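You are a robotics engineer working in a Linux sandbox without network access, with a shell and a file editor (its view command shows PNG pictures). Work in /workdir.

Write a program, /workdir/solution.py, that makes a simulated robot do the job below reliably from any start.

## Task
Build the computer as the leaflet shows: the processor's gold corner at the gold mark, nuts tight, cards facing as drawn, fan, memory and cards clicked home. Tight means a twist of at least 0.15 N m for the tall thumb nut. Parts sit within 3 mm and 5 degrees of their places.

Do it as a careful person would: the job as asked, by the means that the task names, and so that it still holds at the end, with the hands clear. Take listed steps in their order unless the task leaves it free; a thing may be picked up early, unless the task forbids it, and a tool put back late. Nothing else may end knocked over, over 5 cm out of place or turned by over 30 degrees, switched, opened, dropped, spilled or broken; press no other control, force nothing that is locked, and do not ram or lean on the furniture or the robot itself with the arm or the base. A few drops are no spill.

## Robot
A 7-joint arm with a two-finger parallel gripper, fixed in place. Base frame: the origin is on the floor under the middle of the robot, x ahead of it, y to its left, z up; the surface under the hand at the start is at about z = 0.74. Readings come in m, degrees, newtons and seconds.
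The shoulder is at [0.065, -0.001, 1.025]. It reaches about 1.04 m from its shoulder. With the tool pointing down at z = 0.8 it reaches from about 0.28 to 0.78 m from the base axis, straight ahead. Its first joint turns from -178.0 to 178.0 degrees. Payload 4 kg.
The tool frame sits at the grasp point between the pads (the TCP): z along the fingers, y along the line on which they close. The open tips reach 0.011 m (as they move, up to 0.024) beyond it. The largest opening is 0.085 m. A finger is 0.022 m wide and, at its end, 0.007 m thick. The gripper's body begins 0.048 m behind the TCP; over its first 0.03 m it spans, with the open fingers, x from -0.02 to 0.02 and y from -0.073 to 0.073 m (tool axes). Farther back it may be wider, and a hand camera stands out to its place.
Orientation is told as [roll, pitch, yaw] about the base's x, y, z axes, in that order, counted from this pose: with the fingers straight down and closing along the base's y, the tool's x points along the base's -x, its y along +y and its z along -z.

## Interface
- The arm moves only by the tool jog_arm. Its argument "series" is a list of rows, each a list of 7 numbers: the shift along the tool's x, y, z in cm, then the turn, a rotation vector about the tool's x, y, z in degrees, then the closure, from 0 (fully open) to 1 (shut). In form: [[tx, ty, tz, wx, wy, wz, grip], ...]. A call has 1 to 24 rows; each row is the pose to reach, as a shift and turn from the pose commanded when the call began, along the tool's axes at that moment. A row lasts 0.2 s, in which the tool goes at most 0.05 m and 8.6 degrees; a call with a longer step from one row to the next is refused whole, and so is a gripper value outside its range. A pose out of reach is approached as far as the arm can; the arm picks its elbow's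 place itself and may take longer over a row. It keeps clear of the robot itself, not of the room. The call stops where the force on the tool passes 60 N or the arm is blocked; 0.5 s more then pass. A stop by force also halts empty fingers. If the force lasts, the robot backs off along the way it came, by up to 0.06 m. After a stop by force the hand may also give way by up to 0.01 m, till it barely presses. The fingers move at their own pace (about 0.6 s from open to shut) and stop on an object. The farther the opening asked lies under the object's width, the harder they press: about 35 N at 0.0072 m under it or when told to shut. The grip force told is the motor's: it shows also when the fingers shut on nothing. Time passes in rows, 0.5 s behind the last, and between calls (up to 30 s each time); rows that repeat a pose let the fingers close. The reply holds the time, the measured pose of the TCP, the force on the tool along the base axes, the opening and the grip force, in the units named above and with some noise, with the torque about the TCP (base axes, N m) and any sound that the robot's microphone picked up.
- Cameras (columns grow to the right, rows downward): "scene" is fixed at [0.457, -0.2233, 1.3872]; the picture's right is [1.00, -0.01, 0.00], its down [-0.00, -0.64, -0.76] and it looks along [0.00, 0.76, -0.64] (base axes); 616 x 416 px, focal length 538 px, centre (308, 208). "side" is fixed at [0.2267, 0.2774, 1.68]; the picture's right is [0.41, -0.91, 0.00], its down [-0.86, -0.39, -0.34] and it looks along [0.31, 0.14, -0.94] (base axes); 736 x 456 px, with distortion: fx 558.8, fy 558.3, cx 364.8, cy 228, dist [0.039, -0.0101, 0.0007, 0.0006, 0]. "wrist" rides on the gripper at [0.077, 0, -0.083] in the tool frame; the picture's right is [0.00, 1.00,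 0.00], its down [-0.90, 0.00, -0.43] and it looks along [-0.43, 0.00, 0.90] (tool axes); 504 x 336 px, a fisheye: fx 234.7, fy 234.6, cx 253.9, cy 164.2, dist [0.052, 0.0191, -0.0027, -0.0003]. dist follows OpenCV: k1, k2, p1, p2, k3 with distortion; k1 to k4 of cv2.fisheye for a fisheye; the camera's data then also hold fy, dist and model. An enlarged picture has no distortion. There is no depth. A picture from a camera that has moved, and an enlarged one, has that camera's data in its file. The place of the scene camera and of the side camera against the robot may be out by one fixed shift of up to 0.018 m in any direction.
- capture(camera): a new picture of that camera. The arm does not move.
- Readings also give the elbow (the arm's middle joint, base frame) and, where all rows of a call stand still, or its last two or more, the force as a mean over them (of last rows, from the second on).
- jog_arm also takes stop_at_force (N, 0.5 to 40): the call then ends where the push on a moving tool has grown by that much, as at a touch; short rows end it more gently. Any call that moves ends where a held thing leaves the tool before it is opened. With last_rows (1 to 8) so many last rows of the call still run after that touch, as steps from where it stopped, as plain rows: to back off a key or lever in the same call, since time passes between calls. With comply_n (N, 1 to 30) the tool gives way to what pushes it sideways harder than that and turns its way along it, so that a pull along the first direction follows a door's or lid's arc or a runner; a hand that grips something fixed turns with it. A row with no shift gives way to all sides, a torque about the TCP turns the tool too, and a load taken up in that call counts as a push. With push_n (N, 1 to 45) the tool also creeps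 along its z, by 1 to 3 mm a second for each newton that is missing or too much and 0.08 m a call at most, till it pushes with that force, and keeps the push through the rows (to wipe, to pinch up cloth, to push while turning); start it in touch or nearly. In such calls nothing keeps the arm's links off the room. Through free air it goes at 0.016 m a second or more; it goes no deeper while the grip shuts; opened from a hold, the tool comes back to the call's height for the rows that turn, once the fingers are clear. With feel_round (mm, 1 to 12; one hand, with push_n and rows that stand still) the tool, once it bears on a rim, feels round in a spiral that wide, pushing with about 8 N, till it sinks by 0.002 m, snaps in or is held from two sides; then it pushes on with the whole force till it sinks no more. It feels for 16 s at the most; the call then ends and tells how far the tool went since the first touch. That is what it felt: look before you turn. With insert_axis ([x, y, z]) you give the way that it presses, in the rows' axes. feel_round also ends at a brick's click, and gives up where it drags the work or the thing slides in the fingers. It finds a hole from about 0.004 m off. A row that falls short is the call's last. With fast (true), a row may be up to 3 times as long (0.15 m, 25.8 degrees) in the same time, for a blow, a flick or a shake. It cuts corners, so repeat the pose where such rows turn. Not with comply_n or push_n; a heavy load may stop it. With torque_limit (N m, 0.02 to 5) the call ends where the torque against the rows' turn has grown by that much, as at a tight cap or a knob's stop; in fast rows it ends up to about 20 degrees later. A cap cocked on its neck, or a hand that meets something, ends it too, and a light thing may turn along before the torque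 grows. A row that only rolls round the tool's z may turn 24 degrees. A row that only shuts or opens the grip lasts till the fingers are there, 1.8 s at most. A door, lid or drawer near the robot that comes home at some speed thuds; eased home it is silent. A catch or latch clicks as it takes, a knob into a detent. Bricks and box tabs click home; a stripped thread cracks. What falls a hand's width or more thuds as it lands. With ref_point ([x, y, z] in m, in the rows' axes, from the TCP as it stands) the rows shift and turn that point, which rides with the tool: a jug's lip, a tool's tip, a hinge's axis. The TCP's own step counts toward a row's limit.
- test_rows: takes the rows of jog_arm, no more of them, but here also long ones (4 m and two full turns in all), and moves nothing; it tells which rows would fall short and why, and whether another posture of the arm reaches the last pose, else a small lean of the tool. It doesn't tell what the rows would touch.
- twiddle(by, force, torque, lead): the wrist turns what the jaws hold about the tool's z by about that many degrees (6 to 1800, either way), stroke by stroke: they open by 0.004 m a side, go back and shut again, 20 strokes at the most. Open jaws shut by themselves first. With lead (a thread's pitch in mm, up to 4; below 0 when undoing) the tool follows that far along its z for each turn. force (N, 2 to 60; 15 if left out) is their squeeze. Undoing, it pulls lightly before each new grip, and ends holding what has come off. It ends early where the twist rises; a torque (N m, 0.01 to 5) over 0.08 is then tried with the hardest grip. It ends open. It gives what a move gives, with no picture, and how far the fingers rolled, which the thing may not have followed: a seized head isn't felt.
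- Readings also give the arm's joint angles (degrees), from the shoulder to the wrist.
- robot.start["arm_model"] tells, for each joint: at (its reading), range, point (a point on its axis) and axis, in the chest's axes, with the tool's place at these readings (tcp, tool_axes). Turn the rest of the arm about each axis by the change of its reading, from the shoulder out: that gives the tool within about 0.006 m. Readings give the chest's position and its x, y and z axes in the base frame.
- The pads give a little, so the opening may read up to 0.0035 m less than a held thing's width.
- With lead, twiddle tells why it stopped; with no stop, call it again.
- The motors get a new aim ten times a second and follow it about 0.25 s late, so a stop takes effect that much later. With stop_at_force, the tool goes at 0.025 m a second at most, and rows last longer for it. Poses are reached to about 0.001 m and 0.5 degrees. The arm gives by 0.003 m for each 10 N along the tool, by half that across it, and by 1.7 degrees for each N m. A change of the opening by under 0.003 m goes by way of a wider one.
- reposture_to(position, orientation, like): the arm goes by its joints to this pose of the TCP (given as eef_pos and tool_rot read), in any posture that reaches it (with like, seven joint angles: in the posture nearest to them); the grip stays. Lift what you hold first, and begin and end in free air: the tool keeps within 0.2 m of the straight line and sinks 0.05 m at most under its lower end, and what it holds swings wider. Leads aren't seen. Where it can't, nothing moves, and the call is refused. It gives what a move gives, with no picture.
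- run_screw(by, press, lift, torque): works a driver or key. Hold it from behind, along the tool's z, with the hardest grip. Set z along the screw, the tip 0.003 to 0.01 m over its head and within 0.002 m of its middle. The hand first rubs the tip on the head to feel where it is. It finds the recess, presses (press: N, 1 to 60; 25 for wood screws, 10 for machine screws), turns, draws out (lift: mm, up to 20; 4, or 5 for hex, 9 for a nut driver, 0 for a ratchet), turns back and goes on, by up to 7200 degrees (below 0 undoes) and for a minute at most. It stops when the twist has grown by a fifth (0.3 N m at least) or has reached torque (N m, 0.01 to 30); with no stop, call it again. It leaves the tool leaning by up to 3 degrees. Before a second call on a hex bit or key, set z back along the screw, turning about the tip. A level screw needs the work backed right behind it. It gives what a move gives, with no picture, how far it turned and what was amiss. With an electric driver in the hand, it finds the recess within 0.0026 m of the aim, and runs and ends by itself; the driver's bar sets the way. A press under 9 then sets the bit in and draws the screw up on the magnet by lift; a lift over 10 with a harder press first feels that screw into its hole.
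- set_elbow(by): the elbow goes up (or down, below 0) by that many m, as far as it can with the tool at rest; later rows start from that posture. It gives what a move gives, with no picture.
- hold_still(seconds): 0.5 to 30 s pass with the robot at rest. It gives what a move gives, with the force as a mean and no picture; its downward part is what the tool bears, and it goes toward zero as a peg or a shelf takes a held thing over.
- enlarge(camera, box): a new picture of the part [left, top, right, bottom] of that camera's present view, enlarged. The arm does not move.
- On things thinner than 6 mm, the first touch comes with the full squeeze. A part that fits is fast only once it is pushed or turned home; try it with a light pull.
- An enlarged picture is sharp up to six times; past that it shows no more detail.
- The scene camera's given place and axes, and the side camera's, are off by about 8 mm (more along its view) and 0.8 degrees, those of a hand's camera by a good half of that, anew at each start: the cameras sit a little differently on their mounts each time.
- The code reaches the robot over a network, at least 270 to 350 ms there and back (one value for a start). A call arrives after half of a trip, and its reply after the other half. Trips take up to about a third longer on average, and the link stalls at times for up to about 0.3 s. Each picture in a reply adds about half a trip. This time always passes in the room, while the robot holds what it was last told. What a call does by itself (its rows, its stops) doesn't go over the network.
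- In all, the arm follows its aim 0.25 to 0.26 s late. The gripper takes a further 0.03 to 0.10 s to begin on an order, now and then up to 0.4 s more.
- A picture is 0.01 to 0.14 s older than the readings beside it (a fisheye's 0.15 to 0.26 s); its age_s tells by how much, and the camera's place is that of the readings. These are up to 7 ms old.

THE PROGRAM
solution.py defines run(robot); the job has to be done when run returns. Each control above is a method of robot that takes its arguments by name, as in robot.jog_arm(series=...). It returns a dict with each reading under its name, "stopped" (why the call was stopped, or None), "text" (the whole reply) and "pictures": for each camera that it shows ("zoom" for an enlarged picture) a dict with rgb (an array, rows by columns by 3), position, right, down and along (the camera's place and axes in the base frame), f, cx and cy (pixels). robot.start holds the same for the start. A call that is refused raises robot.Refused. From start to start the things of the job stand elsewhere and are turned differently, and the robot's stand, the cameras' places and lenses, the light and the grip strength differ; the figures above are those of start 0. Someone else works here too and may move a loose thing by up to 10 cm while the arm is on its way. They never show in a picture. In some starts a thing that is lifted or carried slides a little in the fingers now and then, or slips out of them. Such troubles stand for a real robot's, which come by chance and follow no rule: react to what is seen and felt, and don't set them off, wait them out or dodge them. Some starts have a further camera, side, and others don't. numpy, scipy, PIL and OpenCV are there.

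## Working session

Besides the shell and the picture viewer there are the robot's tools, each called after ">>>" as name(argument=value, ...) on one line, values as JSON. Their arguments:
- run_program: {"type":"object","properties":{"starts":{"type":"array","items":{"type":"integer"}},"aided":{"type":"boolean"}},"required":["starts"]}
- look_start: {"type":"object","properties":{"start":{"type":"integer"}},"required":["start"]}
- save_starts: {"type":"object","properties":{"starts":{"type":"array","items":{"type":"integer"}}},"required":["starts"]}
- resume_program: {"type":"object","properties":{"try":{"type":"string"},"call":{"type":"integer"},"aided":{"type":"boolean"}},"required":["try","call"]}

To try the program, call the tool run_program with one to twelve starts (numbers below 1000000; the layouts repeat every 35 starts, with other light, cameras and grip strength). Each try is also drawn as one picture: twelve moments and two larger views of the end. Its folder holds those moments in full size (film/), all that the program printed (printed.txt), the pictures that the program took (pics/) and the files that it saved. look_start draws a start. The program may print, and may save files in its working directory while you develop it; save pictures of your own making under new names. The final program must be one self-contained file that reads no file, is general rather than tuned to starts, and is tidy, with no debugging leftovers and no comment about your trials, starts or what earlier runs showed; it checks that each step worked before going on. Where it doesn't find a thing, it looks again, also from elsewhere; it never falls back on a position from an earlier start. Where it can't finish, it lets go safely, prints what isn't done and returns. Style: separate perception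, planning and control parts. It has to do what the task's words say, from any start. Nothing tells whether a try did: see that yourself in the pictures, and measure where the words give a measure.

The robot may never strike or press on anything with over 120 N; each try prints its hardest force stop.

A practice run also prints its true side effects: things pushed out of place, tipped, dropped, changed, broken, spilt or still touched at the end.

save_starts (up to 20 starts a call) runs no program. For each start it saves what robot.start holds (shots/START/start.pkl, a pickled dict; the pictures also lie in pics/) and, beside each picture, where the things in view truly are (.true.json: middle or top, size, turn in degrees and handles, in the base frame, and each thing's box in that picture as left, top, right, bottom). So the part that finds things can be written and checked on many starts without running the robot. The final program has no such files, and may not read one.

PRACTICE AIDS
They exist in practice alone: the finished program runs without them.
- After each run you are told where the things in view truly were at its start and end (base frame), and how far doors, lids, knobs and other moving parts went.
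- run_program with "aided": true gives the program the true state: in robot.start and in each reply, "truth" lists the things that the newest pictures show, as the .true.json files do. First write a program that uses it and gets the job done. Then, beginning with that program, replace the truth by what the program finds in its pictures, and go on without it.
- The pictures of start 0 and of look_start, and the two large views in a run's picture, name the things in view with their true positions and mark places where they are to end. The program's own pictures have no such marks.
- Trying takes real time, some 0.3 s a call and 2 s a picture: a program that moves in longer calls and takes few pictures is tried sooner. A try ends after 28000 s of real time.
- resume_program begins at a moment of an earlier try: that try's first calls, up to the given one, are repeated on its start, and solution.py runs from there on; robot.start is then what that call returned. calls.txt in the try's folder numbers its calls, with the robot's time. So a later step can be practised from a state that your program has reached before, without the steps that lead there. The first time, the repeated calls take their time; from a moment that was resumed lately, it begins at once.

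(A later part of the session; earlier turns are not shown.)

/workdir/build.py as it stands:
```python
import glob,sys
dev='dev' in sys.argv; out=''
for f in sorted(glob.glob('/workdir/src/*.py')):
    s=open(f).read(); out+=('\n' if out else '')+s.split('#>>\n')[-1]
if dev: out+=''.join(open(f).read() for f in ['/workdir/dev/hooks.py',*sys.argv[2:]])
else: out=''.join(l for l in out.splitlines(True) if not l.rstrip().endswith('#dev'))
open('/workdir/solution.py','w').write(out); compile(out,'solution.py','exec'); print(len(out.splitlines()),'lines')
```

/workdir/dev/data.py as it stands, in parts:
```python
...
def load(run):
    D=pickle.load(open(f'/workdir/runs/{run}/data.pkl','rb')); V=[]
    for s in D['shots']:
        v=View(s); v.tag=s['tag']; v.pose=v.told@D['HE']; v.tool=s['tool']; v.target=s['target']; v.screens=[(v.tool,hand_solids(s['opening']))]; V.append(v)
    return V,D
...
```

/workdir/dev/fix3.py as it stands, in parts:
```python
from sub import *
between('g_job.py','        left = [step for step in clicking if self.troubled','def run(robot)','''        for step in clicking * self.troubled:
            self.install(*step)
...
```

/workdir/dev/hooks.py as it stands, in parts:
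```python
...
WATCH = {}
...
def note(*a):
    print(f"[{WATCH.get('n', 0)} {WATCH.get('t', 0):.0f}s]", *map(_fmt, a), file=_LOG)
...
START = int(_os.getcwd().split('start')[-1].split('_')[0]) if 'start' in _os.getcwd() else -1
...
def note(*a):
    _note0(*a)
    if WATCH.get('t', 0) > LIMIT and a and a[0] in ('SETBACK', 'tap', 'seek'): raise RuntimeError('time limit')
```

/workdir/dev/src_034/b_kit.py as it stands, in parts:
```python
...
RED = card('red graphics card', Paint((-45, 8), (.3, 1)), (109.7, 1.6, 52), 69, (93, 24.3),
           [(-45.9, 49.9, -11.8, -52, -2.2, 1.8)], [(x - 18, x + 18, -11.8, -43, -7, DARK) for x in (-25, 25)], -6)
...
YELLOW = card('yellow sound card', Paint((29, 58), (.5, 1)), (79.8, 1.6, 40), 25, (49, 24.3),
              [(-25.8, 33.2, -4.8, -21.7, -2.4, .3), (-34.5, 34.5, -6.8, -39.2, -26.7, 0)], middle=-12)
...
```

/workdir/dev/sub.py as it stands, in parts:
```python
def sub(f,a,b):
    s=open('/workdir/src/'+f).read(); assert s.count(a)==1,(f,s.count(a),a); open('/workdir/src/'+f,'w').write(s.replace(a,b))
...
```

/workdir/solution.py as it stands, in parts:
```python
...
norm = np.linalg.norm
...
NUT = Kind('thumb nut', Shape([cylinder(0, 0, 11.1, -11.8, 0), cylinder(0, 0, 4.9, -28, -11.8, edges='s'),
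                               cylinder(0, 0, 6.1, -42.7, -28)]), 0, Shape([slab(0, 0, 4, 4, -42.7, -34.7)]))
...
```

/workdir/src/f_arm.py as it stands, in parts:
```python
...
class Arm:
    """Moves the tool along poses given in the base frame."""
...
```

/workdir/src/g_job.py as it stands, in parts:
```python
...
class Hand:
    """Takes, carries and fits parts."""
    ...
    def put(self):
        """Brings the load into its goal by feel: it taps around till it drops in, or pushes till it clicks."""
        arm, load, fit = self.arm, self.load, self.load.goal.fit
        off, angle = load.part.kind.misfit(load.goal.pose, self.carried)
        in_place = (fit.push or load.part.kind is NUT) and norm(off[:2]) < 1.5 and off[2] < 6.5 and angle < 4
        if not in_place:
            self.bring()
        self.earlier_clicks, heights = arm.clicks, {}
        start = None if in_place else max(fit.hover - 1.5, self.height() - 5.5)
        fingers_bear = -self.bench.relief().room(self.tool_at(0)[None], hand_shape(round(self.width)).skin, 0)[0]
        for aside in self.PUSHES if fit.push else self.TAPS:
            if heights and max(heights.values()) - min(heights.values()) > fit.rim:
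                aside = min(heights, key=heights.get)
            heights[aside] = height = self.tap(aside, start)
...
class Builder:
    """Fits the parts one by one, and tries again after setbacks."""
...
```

```bash
cd /workdir; head -30 runs/037_start194/log.txt | cut -c1-160; cat > exp/silent.py <<'EOF'

LIMIT = 1500
def choose(steps): return [steps[i] for i in (0, 1, 6, 7, 9, 11, 13)]
_press, _up = Arm.press, Hand.comes_up
def press(self, force):
    hand = WATCH['hand']; k = hand.load and hand.load.part.kind
    if k in (RED, YELLOW) and not WATCH.get(k):
        WATCH[k] = WATCH['fake'] = True; force = 9 + START % 2 * 2; note('WEAK PUSH', force)
    _press(self, force)
def comes_up(self, h): return False if WATCH.pop('fake', 0) else _up(self, h)
Arm.press, Hand.comes_up = press, comes_up
_install = Builder.install
def install(self, kind, seat):
    r = _install(self, kind, seat); WATCH.pop('fake', 0)
    if kind is YELLOW and not WATCH.get('popped'): WATCH['popped'] = True; self.hand.arm.clicks -= 1; note('FAKE POP')
    return r
Builder.install = install
EOF
python build.py dev exp/silent.py
```

```text
[16 27s] calibrated [416.1 390.3 750.9   0.    0.  -45.8] [ 2.4  1.5 -8.9  0.  -0.3  0.1] 0.97
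[16 27s] gains [ 99.1 100.   99.1]
[35 70s]   stopped jog_arm stopped in row 3: the arm was blocked (arm near the robot's body); the commanded pose is now the measured one
[50 95s] calibrated [416.  390.3 751.4  -0.   -0.  -45.8] [ 2.5  1.8 -9.   0.  -0.3  0.2] 0.98
[50 95s] gains [ 99.3 100.   98.9]
[80 160s] survey processor [ -74.7 -150.2] 0.66 0.00
[80 160s] survey heat sink [-315.2 -101.2] 0.63 7.06
[80 160s] survey fan [  15.3 -153.1] 0.50 0.00
[80 160s] survey memory module [144.9  65.2] 0.65 0.00
[80 160s] survey memory module [181.9  65.2] 0.65 0.00
[80 160s] survey memory module [219.   65.2] 0.64 0.00
[80 160s] survey memory module [255.9  65.3] 0.69 0.00
[80 160s] survey red graphics card [196.1 -28.3] 0.72 0.00
[80 160s] survey blue flash drive [ 220.2 -149.7] 0.67 0.00
[80 160s] survey yellow sound card [187.1 -87.7] 0.61 0.00
[80 160s] survey purple radio card [ 135.2 -151.7] 0.61 0.00
[80 160s] survey thumb nut [-235.1  -45.3] 0.59 0.00
[80 160s] survey thumb nut [-137.9   -9.2] 0.55 0.00
[80 160s] survey thumb nut [-260.    37.7] 0.54 0.00
[80 160s] survey thumb nut [-209.9   51.8] 0.48 0.00
[80 160s] == processor
[86 203s] measure processor 0.81 [-0.1  0.1  0.1] 0.02 10.15
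[86 203s] plan 1 lean 0.00 0.00 to [ 0. 32.] 0.00 area 65.00
[89 212s] hover [-0.  -0.2  0. ] 0.80 0.58
[91 217s] grip [ 0.4  0.1 -0.6  0.   0.   0. ] [ 0.4 -0.2 -0.9 -0.   0.1  0. ] 37.60 23.90 [0.1 0.1 0. ]
[96 225s] board [-0.1 -0.1 -0. ] 0.97
[98 233s] tap [0 0] [-0.6 -0.5 -0.6  0.   0.  -0. ] [-0.6 -0.7  0.9]
[107 252s] board [ 0.1 -0.1  0. ] 0.86
[107 252s] confirm processor [-0.6 -0.2 -0.1] 0.14 0.87
[107 252s] == heat sink
1959 lines
```

>>> run_program(starts=[204,197])

```text
start 204: the program ran to its end; ended at 1116 s after 500 calls; force stops 0; side effects: none; picture: runs/038_start204/film.png
truly, at the start (base frame, m): main board middle [0.449, 0.301, 0.769], turned -45.0 degrees; processor middle [0.29, 0.248, 0.764], turned -41.0 degrees; heat sink middle [0.212, 0.347, 0.766], turned -48.0 degrees; tall thumb nut middle [0.185, 0.513, 0.761], turned 127.0 degrees; tall thumb nut middle [0.312, 0.427, 0.772], turned 49.0 degrees; tall thumb nut middle [0.33, 0.564, 0.772], turned -31.0 degrees; tall thumb nut middle [0.383, 0.485, 0.772], turned 172.0 degrees; orange fan middle [0.351, 0.182, 0.758], turned -40.0 degrees; memory module middle [0.597, 0.244, 0.767], turned -45.0 degrees; memory module middle [0.624, 0.218, 0.767], turned -45.0 degrees; memory module middle [0.65, 0.192, 0.767], turned -45.0 degrees; memory module middle [0.676, 0.166, 0.767], turned -45.0 degrees; red graphics card middle [0.567, 0.142, 0.78], turned -45.0 degrees; blue flash drive middle [0.498, 0.039, 0.773], turned -45.0 degrees; yellow sound card middle [0.519, 0.106, 0.774], turned -45.0 degrees; purple radio card middle [0.437, 0.098, 0.77], turned -45.0 degrees
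truly, at the end (base frame, m): main board middle [0.449, 0.301, 0.769], turned -45.0 degrees; processor middle [0.472, 0.323, 0.774], turned -45.0 degrees; heat sink middle [0.471, 0.323, 0.793], turned -45.0 degrees; tall thumb nut middle [0.185, 0.513, 0.761], turned 127.0 degrees; tall thumb nut middle [0.312, 0.427, 0.772], turned 49.0 degrees; tall thumb nut middle [0.33, 0.564, 0.772], turned -31.0 degrees; tall thumb nut middle [0.383, 0.485, 0.772], turned 172.0 degrees; orange fan middle [0.471, 0.323, 0.812], turned -45.0 degrees; memory module middle [0.425, 0.37, 0.785], turned -45.0 degrees; memory module middle [0.518, 0.277, 0.785], turned -45.0 degrees; memory module middle [0.65, 0.192, 0.767], turned -45.0 degrees; memory module middle [0.676, 0.166, 0.767], turned -45.0 degrees; red graphics card middle [0.394, 0.294, 0.798], turned -45.0 degrees; blue flash drive middle [0.498, 0.039, 0.773], turned -45.0 degrees; yellow sound card middle [0.361, 0.283, 0.793], turned -45.0 degrees; purple radio card middle [0.437, 0.098, 0.77], turned -45.0 degrees
Setback with the red graphics card: the red graphics card does not show in its place.
Setback with the yellow sound card: the yellow sound card does not show in its place.
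Setback with the fan: no click was heard.
Setback with the fan: no click was heard.
Setback with the fan: no click was heard.
time 1115.6 calls 500 cpu 112
Not done: fan

start 197: the program ran to its end; ended at 1221 s after 548 calls; force stops 0; side effects: none; picture: runs/038_start197/film.png
truly, at the start (base frame, m): main board middle [0.413, 0.407, 0.769], turned -45.0 degrees; processor middle [0.254, 0.354, 0.764], turned -41.0 degrees; heat sink middle [0.177, 0.453, 0.766], turned -48.0 degrees; tall thumb nut middle [0.283, 0.558, 0.772], turned 122.0 degrees; tall thumb nut middle [0.258, 0.499, 0.772], turned -45.0 degrees; tall thumb nut middle [0.302, 0.605, 0.772], turned 87.0 degrees; tall thumb nut middle [0.358, 0.57, 0.772], turned 46.0 degrees; orange fan middle [0.316, 0.288, 0.758], turned -40.0 degrees; memory module middle [0.562, 0.35, 0.767], turned -45.0 degrees; memory module middle [0.588, 0.324, 0.767], turned -45.0 degrees; memory module middle [0.614, 0.298, 0.767], turned -45.0 degrees; memory module middle [0.641, 0.272, 0.767], turned -45.0 degrees; red graphics card middle [0.532, 0.248, 0.78], turned -45.0 degrees; blue flash drive middle [0.463, 0.145, 0.773], turned -45.0 degrees; yellow sound card middle [0.484, 0.212, 0.774], turned -45.0 degrees; purple radio card middle [0.402, 0.204, 0.77], turned -45.0 degrees
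truly, at the end (base frame, m): main board middle [0.413, 0.407, 0.769], turned -45.0 degrees; processor middle [0.436, 0.429, 0.774], turned -45.0 degrees; heat sink middle [0.436, 0.429, 0.793], turned -45.0 degrees; tall thumb nut middle [0.283, 0.558, 0.772], turned 122.0 degrees; tall thumb nut middle [0.258, 0.499, 0.772], turned -45.0 degrees; tall thumb nut middle [0.302, 0.605, 0.772], turned 87.0 degrees; tall thumb nut middle [0.357, 0.57, 0.772], turned 46.0 degrees; orange fan middle [0.436, 0.429, 0.812], turned -45.0 degrees; memory module middle [0.39, 0.476, 0.785], turned -45.0 degrees; memory module middle [0.483, 0.383, 0.785], turned -45.0 degrees; memory module middle [0.614, 0.298, 0.767], turned -45.0 degrees; memory module middle [0.64, 0.272, 0.767], turned -45.0 degrees; red graphics card middle [0.358, 0.4, 0.798], turned -45.0 degrees; blue flash drive middle [0.463, 0.145, 0.773], turned -45.0 degrees; yellow sound card middle [0.325, 0.389, 0.792], turned -45.0 degrees; purple radio card middle [0.401, 0.204, 0.77], turned -45.0 degrees
Setback with the fan: the fan has moved.
Setback with the red graphics card: no click was heard.
Setback with the yellow sound card: no click was heard.
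Setback with the fan: no click was heard.
Setback with the fan: no click was heard.
Setback with the fan: no click was heard.
time 1220.0 calls 548 cpu 110
Not done: fan
```

```bash
cd /workdir; for r in $(ls -d runs/038*); do echo "== $r"; awk '/== red/{p=1} p' $r/log.txt | grep -E "==|tap|heard|pressed|touch|confirm|SETB|WEAK|plan|FAKE|measure" | cut -c1-120; done
```

```text
== runs/038_start197
[240 570s] == red graphics card
[246 583s] measure red graphics card 0.81 [-0.2 -0.1  0.2] 0.05 1.66
[246 583s] plan 0 lean 0.00 0.00 to [-33.7 -38.1] 0.00 area 472.50
[258 612s] tap [0 0] [-0.4 -0.5  4.5  0.   0.  -0.3] [ 0.4 -1.   0.4]
[258 612s] WEAK PUSH 11
[259 617s] pressed [-1.5 -1.4  9.2]
[271 638s] confirm red graphics card [ 1.5 -1.   1.6] 3.85 0.87
[271 638s] SETBACK no click was heard
[284 663s] measure red graphics card 0.86 [ 0.3 -1.7  2. ] 3.80 21.45
[284 663s] plan 0 lean 3.80 0.00 to [-33.9 -38.3] 0.00 area 472.50
[296 689s] tap [0 0] [-0.4 -0.6  5.4 -0.3 -0.1  0.2] [ 0.2 -1.4  0.6]
[297 693s]   heard snap
[297 693s] pressed [-1.4 -2.5 23.1]
[312 718s] confirm red graphics card [-0.1  0.1 -0.1] 0.38 0.85
[312 718s] == yellow sound card
[318 732s] measure yellow sound card 0.75 [-0.1 -0.   0.2] 0.12 1.67
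[318 732s] plan 0 lean 0.00 0.00 to [-49.9 -72. ] 0.00 area 312.00
[331 766s] tap [0 0] [ 0.2 -0.2  4.7 -0.  -0.  -0. ] [-0.2  0.9  1.2]
[331 766s] WEAK PUSH 11
[332 770s] pressed [-0.8 -1.6  9.8]
[343 789s] confirm yellow sound card [0.1 0.1 1.8] 0.68 0.79
[343 789s] SETBACK no click was heard
[357 818s] measure yellow sound card 0.80 [ 0.1 -0.   2.4] 0.23 21.85
[357 818s] plan 0 lean 0.23 0.00 to [-49.9 -72. ] 0.00 area 312.00
[363 832s] tap [0 0] [ 0.1 -0.1  2.4 -0.   0.   0.3] [-0.7  0.5  0.8]
[364 836s]   heard snap
[364 836s] pressed [-1.4 -2.1 23.7]
[379 862s] confirm yellow sound card [-0.2  0.2 -0.1] 0.25 0.78
[379 862s] FAKE POP
[379 862s] == fan
[385 875s] confirm fan [ 0.1  0.2 -0.3] 1.27 0.68
[385 875s] SETBACK no click was heard
[398 900s] measure fan 0.71 [-0.1 -0.2 -0.7] 2.25 52.83
[398 900s] plan 0 lean 2.25 0.00 to [-0.2 32.5] 0.00 area 156.00
[409 924s] tap [0 0] [-0.3  0.2  8.5  0.   0.1 -0. ] [ 0.2 -0.1 -1.7]
[412 929s] tap [1.4 0. ] [ 1.4 -0.3  9.5  0.   0.  -0. ] [ 0.3  0.8 -1.2]
[415 936s] tap [0.7 1.2] [ 0.8  1.1  9.3  0.   0.  -0. ] [-0.3 -0.1 -1.5]
[419 947s] tap [-0.7  1.2] [-1.2  1.3 -1.1  0.   0.  -0. ] [ 0.5  0.5 -2.2]
[425 960s] touch [-0.2 -0.8  0.1  0.  -0.1 -0. ]
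[426 965s] pressed [-1.9 -1.4 18.3]
[438 988s] confirm fan [-1.   0.6 -0.2] 0.90 0.71
[438 988s] SETBACK no click was heard
[451 1014s] measure fan 0.71 [-1.3 -0.4 -0.6] 1.24 52.86
[451 1014s] plan 1 lean 1.24 0.00 to [-0.2 32.4] 0.00 area 156.00
[462 1037s] tap [0 0] [-0.3 -0.2  0.1 -0.  -0.   0.2] [-0.5  1.2 -1.5]
[468 1051s] touch [ 0.8  0.6  0.2 -0.1 -0.1 -0. ]
[469 1056s] pressed [-1.7 -2.  18.6]
[481 1076s] confirm fan [-0.6 -0.6 -0.1] 0.66 0.71
[481 1076s] SETBACK no click was heard
[494 1102s] measure fan 0.67 [-0.2 -0.7 -0.1] 0.73 53.41
[494 1102s] plan 0 lean 4.31 5.00 to [-0.  32.7] 0.00 area 154.00
[505 1128s] tap [0 0] [ 0.1 -0.2  0.2 -0.   0.2  0.1] [ 0.1 -0.5  0.7]
[511 1142s] touch [ 0.4 -0.1  0.   0.   0.   0. ]
[512 1147s] pressed [-1.1 -1.1 18.4]
[524 1170s] confirm fan [-0.8 -0.4 -0. ] 0.45 0.73
[524 1170s] == memory module
[530 1182s] confirm memory module [0.4 0.3 0.7] 0.59 0.79
[530 1182s] == memory module
[536 1195s] confirm memory module [0.3 0.1 0.6] 2.52 0.78
[536 1195s] == red graphics card
[542 1208s] confirm red graphics card [-0.   0.1 -0. ] 0.58 0.81
[542 1208s] == yellow sound card
[548 1220s] confirm yellow sound card [-0.   0.1 -0.1] 0.32 0.77
== runs/038_start204
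[203 477s] == red graphics card
[209 490s] measure red graphics card 0.75 [-0.3  0.   0.1] 0.23 1.60
[209 490s] plan 0 lean 0.00 0.00 to [-33.8 -38.2] 0.00 area 472.50
[221 522s] tap [0 0] [ 0.  -0.2  5.5 -0.2  0.1 -0.3] [-0.1 -0.2 -1.1]
[221 522s] WEAK PUSH 9
[222 526s] pressed [-1.6 -1.4  7.3]
[232 545s] confirm red graphics card [ 2.  -0.9  2.3] 4.46 0.85
[232 545s] SETBACK the red graphics card does not show in its place
[245 571s] measure red graphics card 0.84 [-0.3 -0.1 -0.3] 4.20 21.52
[245 571s] plan 0 lean 2.78 5.00 to [-33.9 -38. ] 0.00 area 468.50
[258 603s] tap [0 0] [-0.4 -0.6  4.8  0.1 -0.1  0.2] [-0.9  0.   0.6]
[259 607s]   heard snap
[259 607s] pressed [-1.9 -1.8 20.1]
[272 630s] confirm red graphics card [-0.5 -0.2 -0. ] 0.69 0.87
[272 630s] == yellow sound card
[278 643s] measure yellow sound card 0.62 [-0.3 -0.1 -0.5] 0.09 1.04
[278 643s] plan 0 lean 0.00 0.00 to [-49.8 -72.2] 0.00 area 312.00
[290 672s] tap [0 0] [-0.8 -0.2  4.5  0.   0.1 -0.1] [0.8 0.6 0.7]
[290 672s] WEAK PUSH 9
[291 676s] pressed [-1.6 -1.2  8.2]
[301 694s] confirm yellow sound card [ 3.6  0.1 -0.1] 8.89 0.71
[301 694s] SETBACK the yellow sound card does not show in its place
[314 720s] measure yellow sound card 0.70 [-0.   0.1  0.8] 9.57 20.21
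[314 720s] plan 0 lean 4.57 5.00 to [-49.9 -72. ] 0.00 area 237.00
[326 746s] tap [0 0] [ 0.2 -0.2  4.8 -0.1  0.3 -0.2] [-1.2 -0.6 -0.3]
[327 751s]   heard snap
[327 751s] pressed [-1.9 -1.9 22.3]
[341 774s] confirm yellow sound card [ 0.3 -0.4 -0.3] 1.36 0.74
[341 774s] FAKE POP
[341 774s] == fan
[347 787s] confirm fan [-0.  -0.1  0.1] 0.80 0.73
[347 787s] SETBACK no click was heard
[360 813s] measure fan 0.74 [ 0.1 -0.  -0.2] 0.92 53.33
[360 813s] plan 0 lean 0.92 0.00 to [ 0.2 32.1] 0.00 area 156.00
[371 837s] tap [0 0] [ 0.3 -0.3  0.1  0.1  0.1 -0. ] [-0.7 -0.2 -1.4]
[377 851s] touch [ 0.  -0.6  0.4  0.   0.1  0.1]
[378 855s] pressed [-1.6 -1.6 18.7]
[390 876s] confirm fan [ 0.3 -0.1 -0.3] 0.47 0.73
[390 876s] SETBACK no click was heard
[404 905s] measure fan 0.74 [-0.1  0.2 -0.1] 0.33 53.42
[404 905s] plan 1 lean 0.33 0.00 to [ 0.1 32.3] 0.00 area 156.00
[415 931s] tap [0 0] [-0.1  0.6  0.2 -0.1 -0.2  0.1] [ 0.5 -0.3 -2.5]
[421 946s] touch [ 0.1 -0.5  0.3  0.  -0.1  0. ]
[422 950s] pressed [-1.2 -1.8 18.7]
[434 974s] confirm fan [-0.   0.8 -0.4] 0.49 0.74
[434 974s] SETBACK no click was heard
[447 999s] measure fan 0.74 [-0.7 -0.4 -0.5] 0.34 53.02
[447 999s] plan 1 lean 0.34 0.00 to [ 0.1 32.2] 0.00 area 156.00
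[458 1025s] tap [0 0] [-0.  -0.1 -0.1 -0.3  0.  -0.1] [ 0.4 -0.8 -1.8]
[464 1039s] touch [ 0.3  0.2  0.3  0.1 -0.   0. ]
[465 1044s] pressed [-1.4 -1.1 18.5]
[476 1066s] confirm fan [ 0.3  0.6 -0.2] 0.54 0.73
[476 1066s] == memory module
[482 1078s] confirm memory module [-0.4 -0.   0. ] 0.56 0.72
[482 1078s] == memory module
[488 1090s] confirm memory module [ 0.2 -0.1  0.1] 0.46 0.74
[488 1090s] == red graphics card
[494 1103s] confirm red graphics card [-0.4 -0.3  0. ] 0.63 0.88
[494 1103s] == yellow sound card
[500 1116s] confirm yellow sound card [0.7 0.2 0.1] 0.28 0.70
```

```bash
cd /workdir/dev; cat > fix4.py <<'EOF'
from sub import *
sub('g_job.py','''        in_place = (fit.push or load.part.kind is NUT) and norm(off[:2]) < 1.5 and off[2] < 6.5 and angle < 4
''','''        in_place = ((fit.clicks or load.part.kind is NUT) and norm(off[:2]) < 1.5 and angle < 4
                    and off[2] < (6.5 if fit.push else fit.caught + .3))
''')
EOF
python fix4.py; cd ..; rm -rf dev/src_039; cp -r src dev/src_039; python build.py; awk 'length>120{print FNR}' solution.py; python build.py dev
```

```text
1867 lines
1943 lines
```

>>> run_program(starts=[206,207,208,209,210,211,212,213,214,215,216,217])

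```text
start 206: the program ran to its end; ended at 2239 s after 675 calls; force stops 0; side effects: none; picture: runs/039_start206/film.png
truly, at the start (base frame, m): main board middle [0.413, 0.407, 0.769], turned -45.0 degrees; processor middle [0.254, 0.354, 0.764], turned -41.0 degrees; heat sink middle [0.146, 0.604, 0.761], turned -142.0 degrees; tall thumb nut middle [0.288, 0.582, 0.772], turned 11.0 degrees; tall thumb nut middle [0.258, 0.499, 0.772], turned -45.0 degrees; tall thumb nut middle [0.286, 0.641, 0.772], turned -126.0 degrees; tall thumb nut middle [0.375, 0.593, 0.772], turned 56.0 degrees; orange fan middle [0.316, 0.288, 0.758], turned -40.0 degrees; memory module middle [0.562, 0.35, 0.767], turned -45.0 degrees; memory module middle [0.588, 0.324, 0.767], turned -45.0 degrees; memory module middle [0.614, 0.298, 0.767], turned -45.0 degrees; memory module middle [0.641, 0.272, 0.767], turned -45.0 degrees; red graphics card middle [0.532, 0.248, 0.78], turned -45.0 degrees; blue flash drive middle [0.463, 0.145, 0.773], turned -45.0 degrees; yellow sound card middle [0.484, 0.212, 0.774], turned -45.0 degrees; purple radio card middle [0.402, 0.204, 0.77], turned -45.0 degrees
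truly, at the end (base frame, m): main board middle [0.413, 0.407, 0.769], turned -45.0 degrees; processor middle [0.436, 0.43, 0.774], turned -45.0 degrees; heat sink middle [0.436, 0.429, 0.793], turned 135.0 degrees; tall thumb nut middle [0.436, 0.378, 0.802], turned -19.0 degrees; tall thumb nut middle [0.385, 0.429, 0.802], turned -71.0 degrees; tall thumb nut middle [0.436, 0.48, 0.802], turned -154.0 degrees; tall thumb nut middle [0.487, 0.429, 0.802], turned 34.0 degrees; orange fan middle [0.436, 0.429, 0.812], turned -45.0 degrees; memory module middle [0.389, 0.476, 0.786], turned -45.0 degrees; memory module middle [0.372, 0.493, 0.785], turned -45.0 degrees; memory module middle [0.482, 0.383, 0.786], turned -45.0 degrees; memory module middle [0.499, 0.366, 0.785], turned -46.0 degrees; red graphics card middle [0.358, 0.4, 0.798], turned -45.0 degrees; blue flash drive middle [0.432, 0.333, 0.791], turned -45.0 degrees; yellow sound card middle [0.324, 0.39, 0.792], turned -45.0 degrees; purple radio card middle [0.407, 0.308, 0.788], turned -46.0 degrees
Setback with the processor: the part slipped out of the fingers.
Setback with the purple radio card: the part slipped out of the fingers.
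time 2238.6 calls 675 cpu 142
The computer is built.

start 207: the program ran to its end; ended at 1862 s after 532 calls; force stops 0; side effects: none; picture: runs/039_start207/film.png
truly, at the start (base frame, m): main board middle [0.484, 0.336, 0.769], turned -45.0 degrees; processor middle [0.325, 0.283, 0.764], turned -41.0 degrees; heat sink middle [0.23, 0.53, 0.762], turned 50.0 degrees; tall thumb nut middle [0.286, 0.47, 0.772], turned -45.0 degrees; tall thumb nut middle [0.343, 0.461, 0.772], turned 72.0 degrees; tall thumb nut middle [0.362, 0.567, 0.772], turned -173.0 degrees; tall thumb nut middle [0.428, 0.505, 0.772], turned 57.0 degrees; orange fan middle [0.387, 0.217, 0.758], turned -40.0 degrees; memory module middle [0.633, 0.28, 0.767], turned -45.0 degrees; memory module middle [0.659, 0.253, 0.767], turned -45.0 degrees; memory module middle [0.685, 0.227, 0.767], turned -45.0 degrees; memory module middle [0.711, 0.201, 0.767], turned -45.0 degrees; red graphics card middle [0.603, 0.177, 0.78], turned -45.0 degrees; blue flash drive middle [0.534, 0.074, 0.773], turned -45.0 degrees; yellow sound card middle [0.554, 0.142, 0.774], turned -45.0 degrees; purple radio card middle [0.472, 0.133, 0.77], turned -45.0 degrees
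truly, at the end (base frame, m): main board middle [0.484, 0.335, 0.769], turned -45.0 degrees; processor middle [0.507, 0.359, 0.774], turned -45.0 degrees; heat sink middle [0.507, 0.359, 0.793], turned -45.0 degrees; tall thumb nut middle [0.507, 0.307, 0.802], turned -76.0 degrees; tall thumb nut middle [0.558, 0.358, 0.802], turned 46.0 degrees; tall thumb nut middle [0.507, 0.409, 0.802], turned 156.0 degrees; tall thumb nut middle [0.456, 0.358, 0.802], turned 28.0 degrees; orange fan middle [0.507, 0.359, 0.812], turned -45.0 degrees; memory module middle [0.461, 0.405, 0.786], turned -45.0 degrees; memory module middle [0.444, 0.422, 0.786], turned -45.0 degrees; memory module middle [0.553, 0.312, 0.786], turned -46.0 degrees; memory module middle [0.57, 0.295, 0.786], turned -46.0 degrees; red graphics card middle [0.429, 0.329, 0.798], turned -45.0 degrees; blue flash drive middle [0.504, 0.262, 0.791], turned -45.0 degrees; yellow sound card middle [0.395, 0.318, 0.792], turned -45.0 degrees; purple radio card middle [0.478, 0.236, 0.788], turned -45.0 degrees
time 1861.2 calls 532 cpu 117
The computer is built.

start 208: the program ran to its end; ended at 2272 s after 715 calls; force stops 0; side effects: none; picture: runs/039_start208/film.png
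truly, at the start (base frame, m): main board middle [0.481, 0.473, 0.769], turned -46.0 degrees; processor middle [0.321, 0.422, 0.764], turned -42.0 degrees; heat sink middle [0.206, 0.659, 0.761], turned -149.0 degrees; tall thumb nut middle [0.285, 0.61, 0.772], turned -46.0 degrees; tall thumb nut middle [0.314, 0.589, 0.772], turned -141.0 degrees; tall thumb nut middle [0.324, 0.698, 0.772], turned -61.0 degrees; tall thumb nut middle [0.41, 0.656, 0.772], turned -65.0 degrees; orange fan middle [0.382, 0.355, 0.758], turned -41.0 degrees; memory module middle [0.629, 0.414, 0.767], turned -46.0 degrees; memory module middle [0.655, 0.388, 0.767], turned -46.0 degrees; memory module middle [0.68, 0.361, 0.767], turned -46.0 degrees; memory module middle [0.706, 0.335, 0.767], turned -46.0 degrees; red graphics card middle [0.597, 0.313, 0.78], turned -46.0 degrees; blue flash drive middle [0.527, 0.211, 0.773], turned -46.0 degrees; yellow sound card middle [0.548, 0.278, 0.774], turned -46.0 degrees; purple radio card middle [0.466, 0.27, 0.77], turned -46.0 degrees
truly, at the end (base frame, m): main board middle [0.481, 0.472, 0.769], turned -46.0 degrees; processor middle [0.504, 0.494, 0.774], turned -46.0 degrees; heat sink middle [0.505, 0.494, 0.793], turned 134.0 degrees; tall thumb nut middle [0.503, 0.444, 0.802], turned -72.0 degrees; tall thumb nut middle [0.555, 0.494, 0.802], turned -161.0 degrees; tall thumb nut middle [0.505, 0.545, 0.802], turned -109.0 degrees; tall thumb nut middle [0.453, 0.495, 0.802], turned -105.0 degrees; orange fan middle [0.505, 0.494, 0.812], turned -46.0 degrees; memory module middle [0.458, 0.542, 0.786], turned -46.0 degrees; memory module middle [0.442, 0.559, 0.786], turned -46.0 degrees; memory module middle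 [0.55, 0.447, 0.786], turned -46.0 degrees; memory module middle [0.567, 0.43, 0.786], turned -46.0 degrees; red graphics card middle [0.426, 0.466, 0.798], turned -46.0 degrees; blue flash drive middle [0.5, 0.398, 0.791], turned -46.0 degrees; yellow sound card middle [0.392, 0.456, 0.792], turned -46.0 degrees; purple radio card middle [0.474, 0.373, 0.788], turned -46.0 degrees
Setback with the processor: the fingers met something beside the processor.
time 2271.8 calls 715 cpu 133
The computer is built.

start 209: the program ran to its end; ended at 1957 s after 569 calls; force stops 0; side effects: none; picture: runs/039_start209/film.png
truly, at the start (base frame, m): main board middle [0.511, 0.356, 0.769], turned -46.0 degrees; processor middle [0.351, 0.306, 0.764], turned -42.0 degrees; heat sink middle [0.275, 0.407, 0.766], turned -49.0 degrees; tall thumb nut middle [0.319, 0.519, 0.772], turned 127.0 degrees; tall thumb nut middle [0.359, 0.465, 0.772], turned -43.0 degrees; tall thumb nut middle [0.386, 0.6, 0.772], turned 153.0 degrees; tall thumb nut middle [0.458, 0.496, 0.772], turned 106.0 degrees; orange fan middle [0.411, 0.239, 0.758], turned -41.0 degrees; memory module middle [0.659, 0.296, 0.767], turned -46.0 degrees; memory module middle [0.684, 0.27, 0.767], turned -46.0 degrees; memory module middle [0.71, 0.243, 0.767], turned -46.0 degrees; memory module middle [0.735, 0.216, 0.767], turned -46.0 degrees; red graphics card middle [0.626, 0.195, 0.78], turned -46.0 degrees; blue flash drive middle [0.555, 0.093, 0.773], turned -46.0 degrees; yellow sound card middle [0.577, 0.16, 0.774], turned -46.0 degrees; purple radio card middle [0.495, 0.153, 0.77], turned -46.0 degrees
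truly, at the end (base frame, m): main board middle [0.511, 0.356, 0.769], turned -47.0 degrees; processor middle [0.535, 0.378, 0.774], turned -47.0 degrees; heat sink middle [0.536, 0.378, 0.793], turned -46.0 degrees; tall thumb nut middle [0.533, 0.327, 0.802], turned 90.0 degrees; tall thumb nut middle [0.586, 0.377, 0.802], turned -70.0 degrees; tall thumb nut middle [0.536, 0.429, 0.802], turned 127.0 degrees; tall thumb nut middle [0.484, 0.379, 0.802], turned 74.0 degrees; orange fan middle [0.536, 0.378, 0.812], turned -46.0 degrees; memory module middle [0.489, 0.426, 0.786], turned -46.0 degrees; memory module middle [0.473, 0.444, 0.786], turned -47.0 degrees; memory module middle [0.58, 0.33, 0.786], turned -47.0 degrees; memory module middle [0.597, 0.313, 0.786], turned -46.0 degrees; red graphics card middle [0.456, 0.351, 0.798], turned -47.0 degrees; blue flash drive middle [0.529, 0.282, 0.791], turned -46.0 degrees; yellow sound card middle [0.423, 0.34, 0.792], turned -46.0 degrees; purple radio card middle [0.503, 0.257, 0.788], turned -47.0 degrees
time 1955.9 calls 569 cpu 118
The computer is built.

start 210: the program ran to its end; ended at 2222 s after 668 calls; force stops 0; side effects: none; picture: runs/039_start210/film.png
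truly, at the start (base frame, m): main board middle [0.518, 0.429, 0.769], turned -45.0 degrees; processor middle [0.358, 0.376, 0.764], turned -41.0 degrees; heat sink middle [0.378, 0.702, 0.765], turned -157.0 degrees; tall thumb nut middle [0.376, 0.566, 0.772], turned 18.0 degrees; tall thumb nut middle [0.363, 0.521, 0.772], turned -45.0 degrees; tall thumb nut middle [0.447, 0.644, 0.772], turned 76.0 degrees; tall thumb nut middle [0.431, 0.576, 0.772], turned 142.0 degrees; orange fan middle [0.419, 0.31, 0.758], turned -40.0 degrees; memory module middle [0.666, 0.371, 0.767], turned -45.0 degrees; memory module middle [0.692, 0.345, 0.767], turned -45.0 degrees; memory module middle [0.718, 0.319, 0.767], turned -45.0 degrees; memory module middle [0.744, 0.292, 0.767], turned -45.0 degrees; red graphics card middle [0.635, 0.269, 0.78], turned -45.0 degrees; blue flash drive middle [0.566, 0.167, 0.773], turned -45.0 degrees; yellow sound card middle [0.587, 0.234, 0.774], turned -45.0 degrees; purple radio card middle [0.504, 0.226, 0.77], turned -45.0 degrees
truly, at the end (base frame, m): main board middle [0.517, 0.429, 0.769], turned -45.0 degrees; processor middle [0.54, 0.452, 0.774], turned -45.0 degrees; heat sink middle [0.54, 0.451, 0.793], turned 135.0 degrees; tall thumb nut middle [0.54, 0.4, 0.802], turned -9.0 degrees; tall thumb nut middle [0.591, 0.451, 0.802], turned -79.0 degrees; tall thumb nut middle [0.54, 0.502, 0.802], turned 64.0 degrees; tall thumb nut middle [0.489, 0.452, 0.802], turned 115.0 degrees; orange fan middle [0.54, 0.451, 0.812], turned -45.0 degrees; memory module middle [0.494, 0.498, 0.786], turned -45.0 degrees; memory module middle [0.477, 0.515, 0.785], turned -46.0 degrees; memory module middle [0.587, 0.405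, 0.785], turned -46.0 degrees; memory module middle [0.604, 0.387, 0.786], turned -45.0 degrees; red graphics card middle [0.462, 0.422, 0.798], turned -45.0 degrees; blue flash drive middle [0.537, 0.355, 0.791], turned -46.0 degrees; yellow sound card middle [0.429, 0.412, 0.792], turned -45.0 degrees; purple radio card middle [0.511, 0.33, 0.788], turned -46.0 degrees
time 2221.7 calls 668 cpu 118
The computer is built.

start 211: the program ran to its end; ended at 1854 s after 539 calls; force stops 0; side effects: none; picture: runs/039_start211/film.png
truly, at the start (base frame, m): main board middle [0.484, 0.336, 0.769], turned -45.0 degrees; processor middle [0.325, 0.283, 0.764], turned -41.0 degrees; heat sink middle [0.2, 0.497, 0.762], turned 115.0 degrees; tall thumb nut middle [0.331, 0.48, 0.772], turned 150.0 degrees; tall thumb nut middle [0.351, 0.399, 0.772], turned -146.0 degrees; tall thumb nut middle [0.406, 0.535, 0.772], turned 57.0 degrees; tall thumb nut middle [0.4, 0.45, 0.772], turned 13.0 degrees; orange fan middle [0.387, 0.217, 0.758], turned -40.0 degrees; memory module middle [0.633, 0.28, 0.767], turned -45.0 degrees; memory module middle [0.659, 0.253, 0.767], turned -45.0 degrees; memory module middle [0.685, 0.227, 0.767], turned -45.0 degrees; memory module middle [0.711, 0.201, 0.767], turned -45.0 degrees; red graphics card middle [0.603, 0.177, 0.78], turned -45.0 degrees; blue flash drive middle [0.534, 0.074, 0.773], turned -45.0 degrees; yellow sound card middle [0.554, 0.142, 0.774], turned -45.0 degrees; purple radio card middle [0.472, 0.133, 0.77], turned -45.0 degrees
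truly, at the end (base frame, m): main board middle [0.484, 0.336, 0.769], turned -45.0 degrees; processor middle [0.507, 0.358, 0.774], turned -45.0 degrees; heat sink middle [0.507, 0.36, 0.793], turned 135.0 degrees; tall thumb nut middle [0.507, 0.308, 0.802], turned 121.0 degrees; tall thumb nut middle [0.558, 0.359, 0.802], turned -173.0 degrees; tall thumb nut middle [0.507, 0.41, 0.802], turned 29.0 degrees; tall thumb nut middle [0.456, 0.359, 0.802], turned -16.0 degrees; orange fan middle [0.507, 0.36, 0.812], turned -46.0 degrees; memory module middle [0.461, 0.406, 0.786], turned -45.0 degrees; memory module middle [0.444, 0.423, 0.786], turned -45.0 degrees; memory module middle [0.554, 0.313, 0.786], turned -45.0 degrees; memory module middle [0.571, 0.296, 0.786], turned -45.0 degrees; red graphics card middle [0.43, 0.329, 0.798], turned -45.0 degrees; blue flash drive middle [0.504, 0.263, 0.791], turned -45.0 degrees; yellow sound card middle [0.396, 0.319, 0.792], turned -45.0 degrees; purple radio card middle [0.479, 0.237, 0.788], turned -45.0 degrees
time 1853.3 calls 539 cpu 117
The computer is built.

start 212: the program ran to its end; ended at 2109 s after 651 calls; force stops 0; side effects: none; picture: runs/039_start212/film.png
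truly, at the start (base frame, m): main board middle [0.484, 0.407, 0.769], turned -45.0 degrees; processor middle [0.325, 0.354, 0.764], turned -41.0 degrees; heat sink middle [0.262, 0.658, 0.761], turned -95.0 degrees; tall thumb nut middle [0.286, 0.541, 0.772], turned -45.0 degrees; tall thumb nut middle [0.329, 0.499, 0.772], turned -45.0 degrees; tall thumb nut middle [0.372, 0.595, 0.772], turned 160.0 degrees; tall thumb nut middle [0.393, 0.518, 0.772], turned -58.0 degrees; orange fan middle [0.387, 0.288, 0.758], turned -40.0 degrees; memory module middle [0.633, 0.35, 0.767], turned -45.0 degrees; memory module middle [0.659, 0.324, 0.767], turned -45.0 degrees; memory module middle [0.685, 0.298, 0.767], turned -45.0 degrees; memory module middle [0.711, 0.272, 0.767], turned -45.0 degrees; red graphics card middle [0.603, 0.248, 0.78], turned -45.0 degrees; blue flash drive middle [0.534, 0.145, 0.773], turned -45.0 degrees; yellow sound card middle [0.554, 0.212, 0.774], turned -45.0 degrees; purple radio card middle [0.472, 0.204, 0.77], turned -45.0 degrees
truly, at the end (base frame, m): main board middle [0.483, 0.407, 0.769], turned -45.0 degrees; processor middle [0.506, 0.43, 0.774], turned -45.0 degrees; heat sink middle [0.505, 0.43, 0.793], turned -45.0 degrees; tall thumb nut middle [0.506, 0.481, 0.802], turned -69.0 degrees; tall thumb nut middle [0.557, 0.43, 0.802], turned -66.0 degrees; tall thumb nut middle [0.506, 0.379, 0.802], turned 129.0 degrees; tall thumb nut middle [0.455, 0.43, 0.802], turned -87.0 degrees; orange fan middle [0.505, 0.43, 0.812], turned -45.0 degrees; memory module middle [0.459, 0.477, 0.786], turned -45.0 degrees; memory module middle [0.442, 0.494, 0.787], turned -45.0 degrees; memory module middle [0.553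, 0.384, 0.786], turned -45.0 degrees; memory module middle [0.57, 0.367, 0.786], turned -45.0 degrees; red graphics card middle [0.429, 0.4, 0.798], turned -45.0 degrees; blue flash drive middle [0.504, 0.333, 0.791], turned -45.0 degrees; yellow sound card middle [0.395, 0.389, 0.792], turned -45.0 degrees; purple radio card middle [0.478, 0.308, 0.788], turned -45.0 degrees
Setback with the heat sink: the heat sink has moved.
time 2108.5 calls 651 cpu 131
The computer is built.

start 213: the program ran to its end; ended at 2334 s after 707 calls; force stops 0; side effects: none; picture: runs/039_start213/film.png
truly, at the start (base frame, m): main board middle [0.419, 0.395, 0.769], turned -46.0 degrees; processor middle [0.26, 0.344, 0.764], turned -42.0 degrees; heat sink middle [0.183, 0.443, 0.766], turned -49.0 degrees; tall thumb nut middle [0.097, 0.608, 0.749], turned 35.0 degrees; tall thumb nut middle [0.253, 0.515, 0.772], turned -61.0 degrees; tall thumb nut middle [0.238, 0.598, 0.772], turned -125.0 degrees; tall thumb nut middle [0.299, 0.583, 0.772], turned -35.0 degrees; orange fan middle [0.32, 0.277, 0.758], turned -41.0 degrees; memory module middle [0.567, 0.337, 0.767], turned -46.0 degrees; memory module middle [0.593, 0.311, 0.767], turned -46.0 degrees; memory module middle [0.619, 0.284, 0.767], turned -46.0 degrees; memory module middle [0.645, 0.258, 0.767], turned -46.0 degrees; red graphics card middle [0.536, 0.235, 0.78], turned -46.0 degrees; blue flash drive middle [0.466, 0.133, 0.773], turned -46.0 degrees; yellow sound card middle [0.487, 0.2, 0.774], turned -46.0 degrees; purple radio card middle [0.405, 0.192, 0.77], turned -46.0 degrees
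truly, at the end (base frame, m): main board middle [0.42, 0.394, 0.769], turned -46.0 degrees; processor middle [0.443, 0.417, 0.774], turned -46.0 degrees; heat sink middle [0.442, 0.417, 0.793], turned -45.0 degrees; tall thumb nut middle [0.443, 0.467, 0.802], turned 47.0 degrees; tall thumb nut middle [0.392, 0.417, 0.802], turned -87.0 degrees; tall thumb nut middle [0.442, 0.366, 0.802], turned -153.0 degrees; tall thumb nut middle [0.493, 0.416, 0.802], turned -98.0 degrees; orange fan middle [0.442, 0.417, 0.812], turned -46.0 degrees; memory module middle [0.396, 0.464, 0.786], turned -46.0 degrees; memory module middle [0.379, 0.481, 0.785], turned -46.0 degrees; memory module middle [0.489, 0.37, 0.786], turned -46.0 degrees; memory module middle [0.506, 0.353, 0.786], turned -46.0 degrees; red graphics card middle [0.365, 0.388, 0.798], turned -46.0 degrees; blue flash drive middle [0.439, 0.32, 0.791], turned -45.0 degrees; yellow sound card middle [0.331, 0.377, 0.792], turned -45.0 degrees; purple radio card middle [0.413, 0.295, 0.788], turned -46.0 degrees
Setback with the thumb nut: the thumb nut has moved.
time 2333.1 calls 707 cpu 142
The computer is built.

start 214: the program ran to its end; ended at 2028 s after 624 calls; force stops 0; side effects: none; picture: runs/039_start214/film.png
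truly, at the start (base frame, m): main board middle [0.449, 0.442, 0.769], turned -45.0 degrees; processor middle [0.29, 0.389, 0.764], turned -41.0 degrees; heat sink middle [0.212, 0.488, 0.766], turned -48.0 degrees; tall thumb nut middle [0.215, 0.593, 0.772], turned 160.0 degrees; tall thumb nut middle [0.326, 0.557, 0.772], turned 34.0 degrees; tall thumb nut middle [0.336, 0.645, 0.772], turned -121.0 degrees; tall thumb nut middle [0.404, 0.613, 0.772], turned -140.0 degrees; orange fan middle [0.351, 0.323, 0.758], turned -40.0 degrees; memory module middle [0.597, 0.386, 0.767], turned -45.0 degrees; memory module middle [0.624, 0.359, 0.767], turned -45.0 degrees; memory module middle [0.65, 0.333, 0.767], turned -45.0 degrees; memory module middle [0.676, 0.307, 0.767], turned -45.0 degrees; red graphics card middle [0.567, 0.283, 0.78], turned -45.0 degrees; blue flash drive middle [0.498, 0.181, 0.773], turned -45.0 degrees; yellow sound card middle [0.519, 0.248, 0.774], turned -45.0 degrees; purple radio card middle [0.437, 0.239, 0.77], turned -45.0 degrees
truly, at the end (base frame, m): main board middle [0.449, 0.442, 0.769], turned -45.0 degrees; processor middle [0.472, 0.465, 0.774], turned -45.0 degrees; heat sink middle [0.472, 0.465, 0.793], turned -45.0 degrees; tall thumb nut middle [0.472, 0.516, 0.802], turned 131.0 degrees; tall thumb nut middle [0.421, 0.465, 0.802], turned -4.0 degrees; tall thumb nut middle [0.471, 0.414, 0.802], turned -148.0 degrees; tall thumb nut middle [0.522, 0.465, 0.802], turned -162.0 degrees; orange fan middle [0.472, 0.465, 0.812], turned -45.0 degrees; memory module middle [0.425, 0.512, 0.786], turned -45.0 degrees; memory module middle [0.408, 0.529, 0.786], turned -45.0 degrees; memory module middle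 [0.518, 0.418, 0.786], turned -45.0 degrees; memory module middle [0.535, 0.401, 0.786], turned -45.0 degrees; red graphics card middle [0.394, 0.435, 0.798], turned -45.0 degrees; blue flash drive middle [0.468, 0.369, 0.791], turned -45.0 degrees; yellow sound card middle [0.36, 0.425, 0.792], turned -45.0 degrees; purple radio card middle [0.443, 0.343, 0.788], turned -45.0 degrees
Setback with the heat sink: the heat sink has moved.
time 2026.9 calls 624 cpu 138
The computer is built.

start 215: the program ran to its end; ended at 2058 s after 618 calls; force stops 0; side effects: none; picture: runs/039_start215/film.png
truly, at the start (base frame, m): main board middle [0.413, 0.477, 0.769], turned -45.0 degrees; processor middle [0.254, 0.424, 0.764], turned -41.0 degrees; heat sink middle [0.153, 0.667, 0.762], turned -153.0 degrees; tall thumb nut middle [0.275, 0.639, 0.772], turned -109.0 degrees; tall thumb nut middle [0.302, 0.557, 0.772], turned -121.0 degrees; tall thumb nut middle [0.287, 0.704, 0.772], turned -156.0 degrees; tall thumb nut middle [0.371, 0.663, 0.772], turned 137.0 degrees; orange fan middle [0.316, 0.359, 0.758], turned -40.0 degrees; memory module middle [0.562, 0.421, 0.767], turned -45.0 degrees; memory module middle [0.588, 0.395, 0.767], turned -45.0 degrees; memory module middle [0.614, 0.369, 0.767], turned -45.0 degrees; memory module middle [0.641, 0.342, 0.767], turned -45.0 degrees; red graphics card middle [0.532, 0.319, 0.78], turned -45.0 degrees; blue flash drive middle [0.463, 0.216, 0.773], turned -45.0 degrees; yellow sound card middle [0.484, 0.283, 0.774], turned -45.0 degrees; purple radio card middle [0.402, 0.275, 0.77], turned -45.0 degrees
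truly, at the end (base frame, m): main board middle [0.414, 0.477, 0.769], turned -45.0 degrees; processor middle [0.437, 0.5, 0.774], turned -45.0 degrees; heat sink middle [0.437, 0.5, 0.793], turned 135.0 degrees; tall thumb nut middle [0.436, 0.449, 0.802], turned -135.0 degrees; tall thumb nut middle [0.385, 0.5, 0.802], turned -153.0 degrees; tall thumb nut middle [0.436, 0.551, 0.802], turned 162.0 degrees; tall thumb nut middle [0.487, 0.5, 0.802], turned 126.0 degrees; orange fan middle [0.437, 0.5, 0.812], turned -45.0 degrees; memory module middle [0.39, 0.547, 0.786], turned -45.0 degrees; memory module middle [0.373, 0.564, 0.786], turned -45.0 degrees; memory module middle [0.483, 0.453, 0.786], turned -45.0 degrees; memory module middle [0.5, 0.436, 0.786], turned -45.0 degrees; red graphics card middle [0.359, 0.47, 0.798], turned -45.0 degrees; blue flash drive middle [0.433, 0.404, 0.791], turned -45.0 degrees; yellow sound card middle [0.325, 0.46, 0.792], turned -45.0 degrees; purple radio card middle [0.408, 0.378, 0.788], turned -45.0 degrees
time 2057.8 calls 618 cpu 124
The computer is built.

start 216: the program ran to its end; ended at 2112 s after 649 calls; force stops 0; side effects: none; picture: runs/039_start216/film.png
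truly, at the start (base frame, m): main board middle [0.52, 0.371, 0.769], turned -45.0 degrees; processor middle [0.36, 0.318, 0.764], turned -41.0 degrees; heat sink middle [0.283, 0.417, 0.766], turned -48.0 degrees; tall thumb nut middle [0.312, 0.552, 0.772], turned -91.0 degrees; tall thumb nut middle [0.364, 0.463, 0.772], turned -45.0 degrees; tall thumb nut middle [0.378, 0.598, 0.772], turned 40.0 degrees; tall thumb nut middle [0.435, 0.569, 0.772], turned 126.0 degrees; orange fan middle [0.422, 0.253, 0.758], turned -40.0 degrees; memory module middle [0.668, 0.315, 0.767], turned -45.0 degrees; memory module middle [0.694, 0.289, 0.767], turned -45.0 degrees; memory module middle [0.72, 0.263, 0.767], turned -45.0 degrees; memory module middle [0.747, 0.236, 0.767], turned -45.0 degrees; red graphics card middle [0.638, 0.213, 0.78], turned -45.0 degrees; blue flash drive middle [0.569, 0.11, 0.773], turned -45.0 degrees; yellow sound card middle [0.59, 0.177, 0.774], turned -45.0 degrees; purple radio card middle [0.508, 0.168, 0.77], turned -45.0 degrees
truly, at the end (base frame, m): main board middle [0.519, 0.372, 0.769], turned -45.0 degrees; processor middle [0.542, 0.394, 0.774], turned -45.0 degrees; heat sink middle [0.541, 0.395, 0.793], turned -45.0 degrees; tall thumb nut middle [0.542, 0.445, 0.802], turned -124.0 degrees; tall thumb nut middle [0.491, 0.394, 0.802], turned -70.0 degrees; tall thumb nut middle [0.542, 0.343, 0.802], turned 9.0 degrees; tall thumb nut middle [0.593, 0.394, 0.802], turned 95.0 degrees; orange fan middle [0.541, 0.395, 0.812], turned -45.0 degrees; memory module middle [0.495, 0.441, 0.786], turned -45.0 degrees; memory module middle [0.478, 0.458, 0.787], turned -45.0 degrees; memory module middle [0.589,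 0.348, 0.786], turned -45.0 degrees; memory module middle [0.606, 0.331, 0.786], turned -45.0 degrees; red graphics card middle [0.464, 0.365, 0.798], turned -45.0 degrees; blue flash drive middle [0.539, 0.298, 0.791], turned -45.0 degrees; yellow sound card middle [0.431, 0.354, 0.792], turned -45.0 degrees; purple radio card middle [0.514, 0.273, 0.788], turned -45.0 degrees
Setback with the heat sink: the heat sink has moved.
time 2111.7 calls 649 cpu 131
The computer is built.

start 217: the program ran to its end; ended at 2037 s after 623 calls; force stops 0; side effects: none; picture: runs/039_start217/film.png
truly, at the start (base frame, m): main board middle [0.441, 0.503, 0.769], turned -44.0 degrees; processor middle [0.283, 0.447, 0.764], turned -40.0 degrees; heat sink middle [0.203, 0.545, 0.766], turned -47.0 degrees; tall thumb nut middle [0.214, 0.666, 0.772], turned 121.0 degrees; tall thumb nut middle [0.252, 0.623, 0.772], turned 33.0 degrees; tall thumb nut middle [0.293, 0.724, 0.772], turned -84.0 degrees; tall thumb nut middle [0.376, 0.691, 0.772], turned 64.0 degrees; orange fan middle [0.345, 0.383, 0.758], turned -39.0 degrees; memory module middle [0.59, 0.45, 0.767], turned -44.0 degrees; memory module middle [0.617, 0.424, 0.767], turned -44.0 degrees; memory module middle [0.644, 0.398, 0.767], turned -44.0 degrees; memory module middle [0.67, 0.373, 0.767], turned -44.0 degrees; red graphics card middle [0.562, 0.347, 0.78], turned -44.0 degrees; blue flash drive middle [0.495, 0.243, 0.773], turned -44.0 degrees; yellow sound card middle [0.514, 0.31, 0.774], turned -44.0 degrees; purple radio card middle [0.432, 0.3, 0.77], turned -44.0 degrees
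truly, at the end (base frame, m): main board middle [0.441, 0.503, 0.769], turned -44.0 degrees; processor middle [0.463, 0.526, 0.774], turned -44.0 degrees; heat sink middle [0.463, 0.527, 0.793], turned -44.0 degrees; tall thumb nut middle [0.462, 0.577, 0.802], turned 89.0 degrees; tall thumb nut middle [0.514, 0.527, 0.802], turned -1.0 degrees; tall thumb nut middle [0.464, 0.475, 0.802], turned -127.0 degrees; tall thumb nut middle [0.412, 0.525, 0.802], turned 21.0 degrees; orange fan middle [0.463, 0.527, 0.812], turned -44.0 degrees; memory module middle [0.416, 0.572, 0.786], turned -44.0 degrees; memory module middle [0.398, 0.589, 0.786], turned -44.0 degrees; memory module middle [0.511, 0.481, 0.786], turned -44.0 degrees; memory module middle [0.528, 0.464, 0.786], turned -44.0 degrees; red graphics card middle [0.386, 0.495, 0.798], turned -44.0 degrees; blue flash drive middle [0.462, 0.43, 0.791], turned -44.0 degrees; yellow sound card middle [0.353, 0.484, 0.792], turned -44.0 degrees; purple radio card middle [0.437, 0.404, 0.788], turned -44.0 degrees
time 2036.8 calls 623 cpu 119
The computer is built.
```

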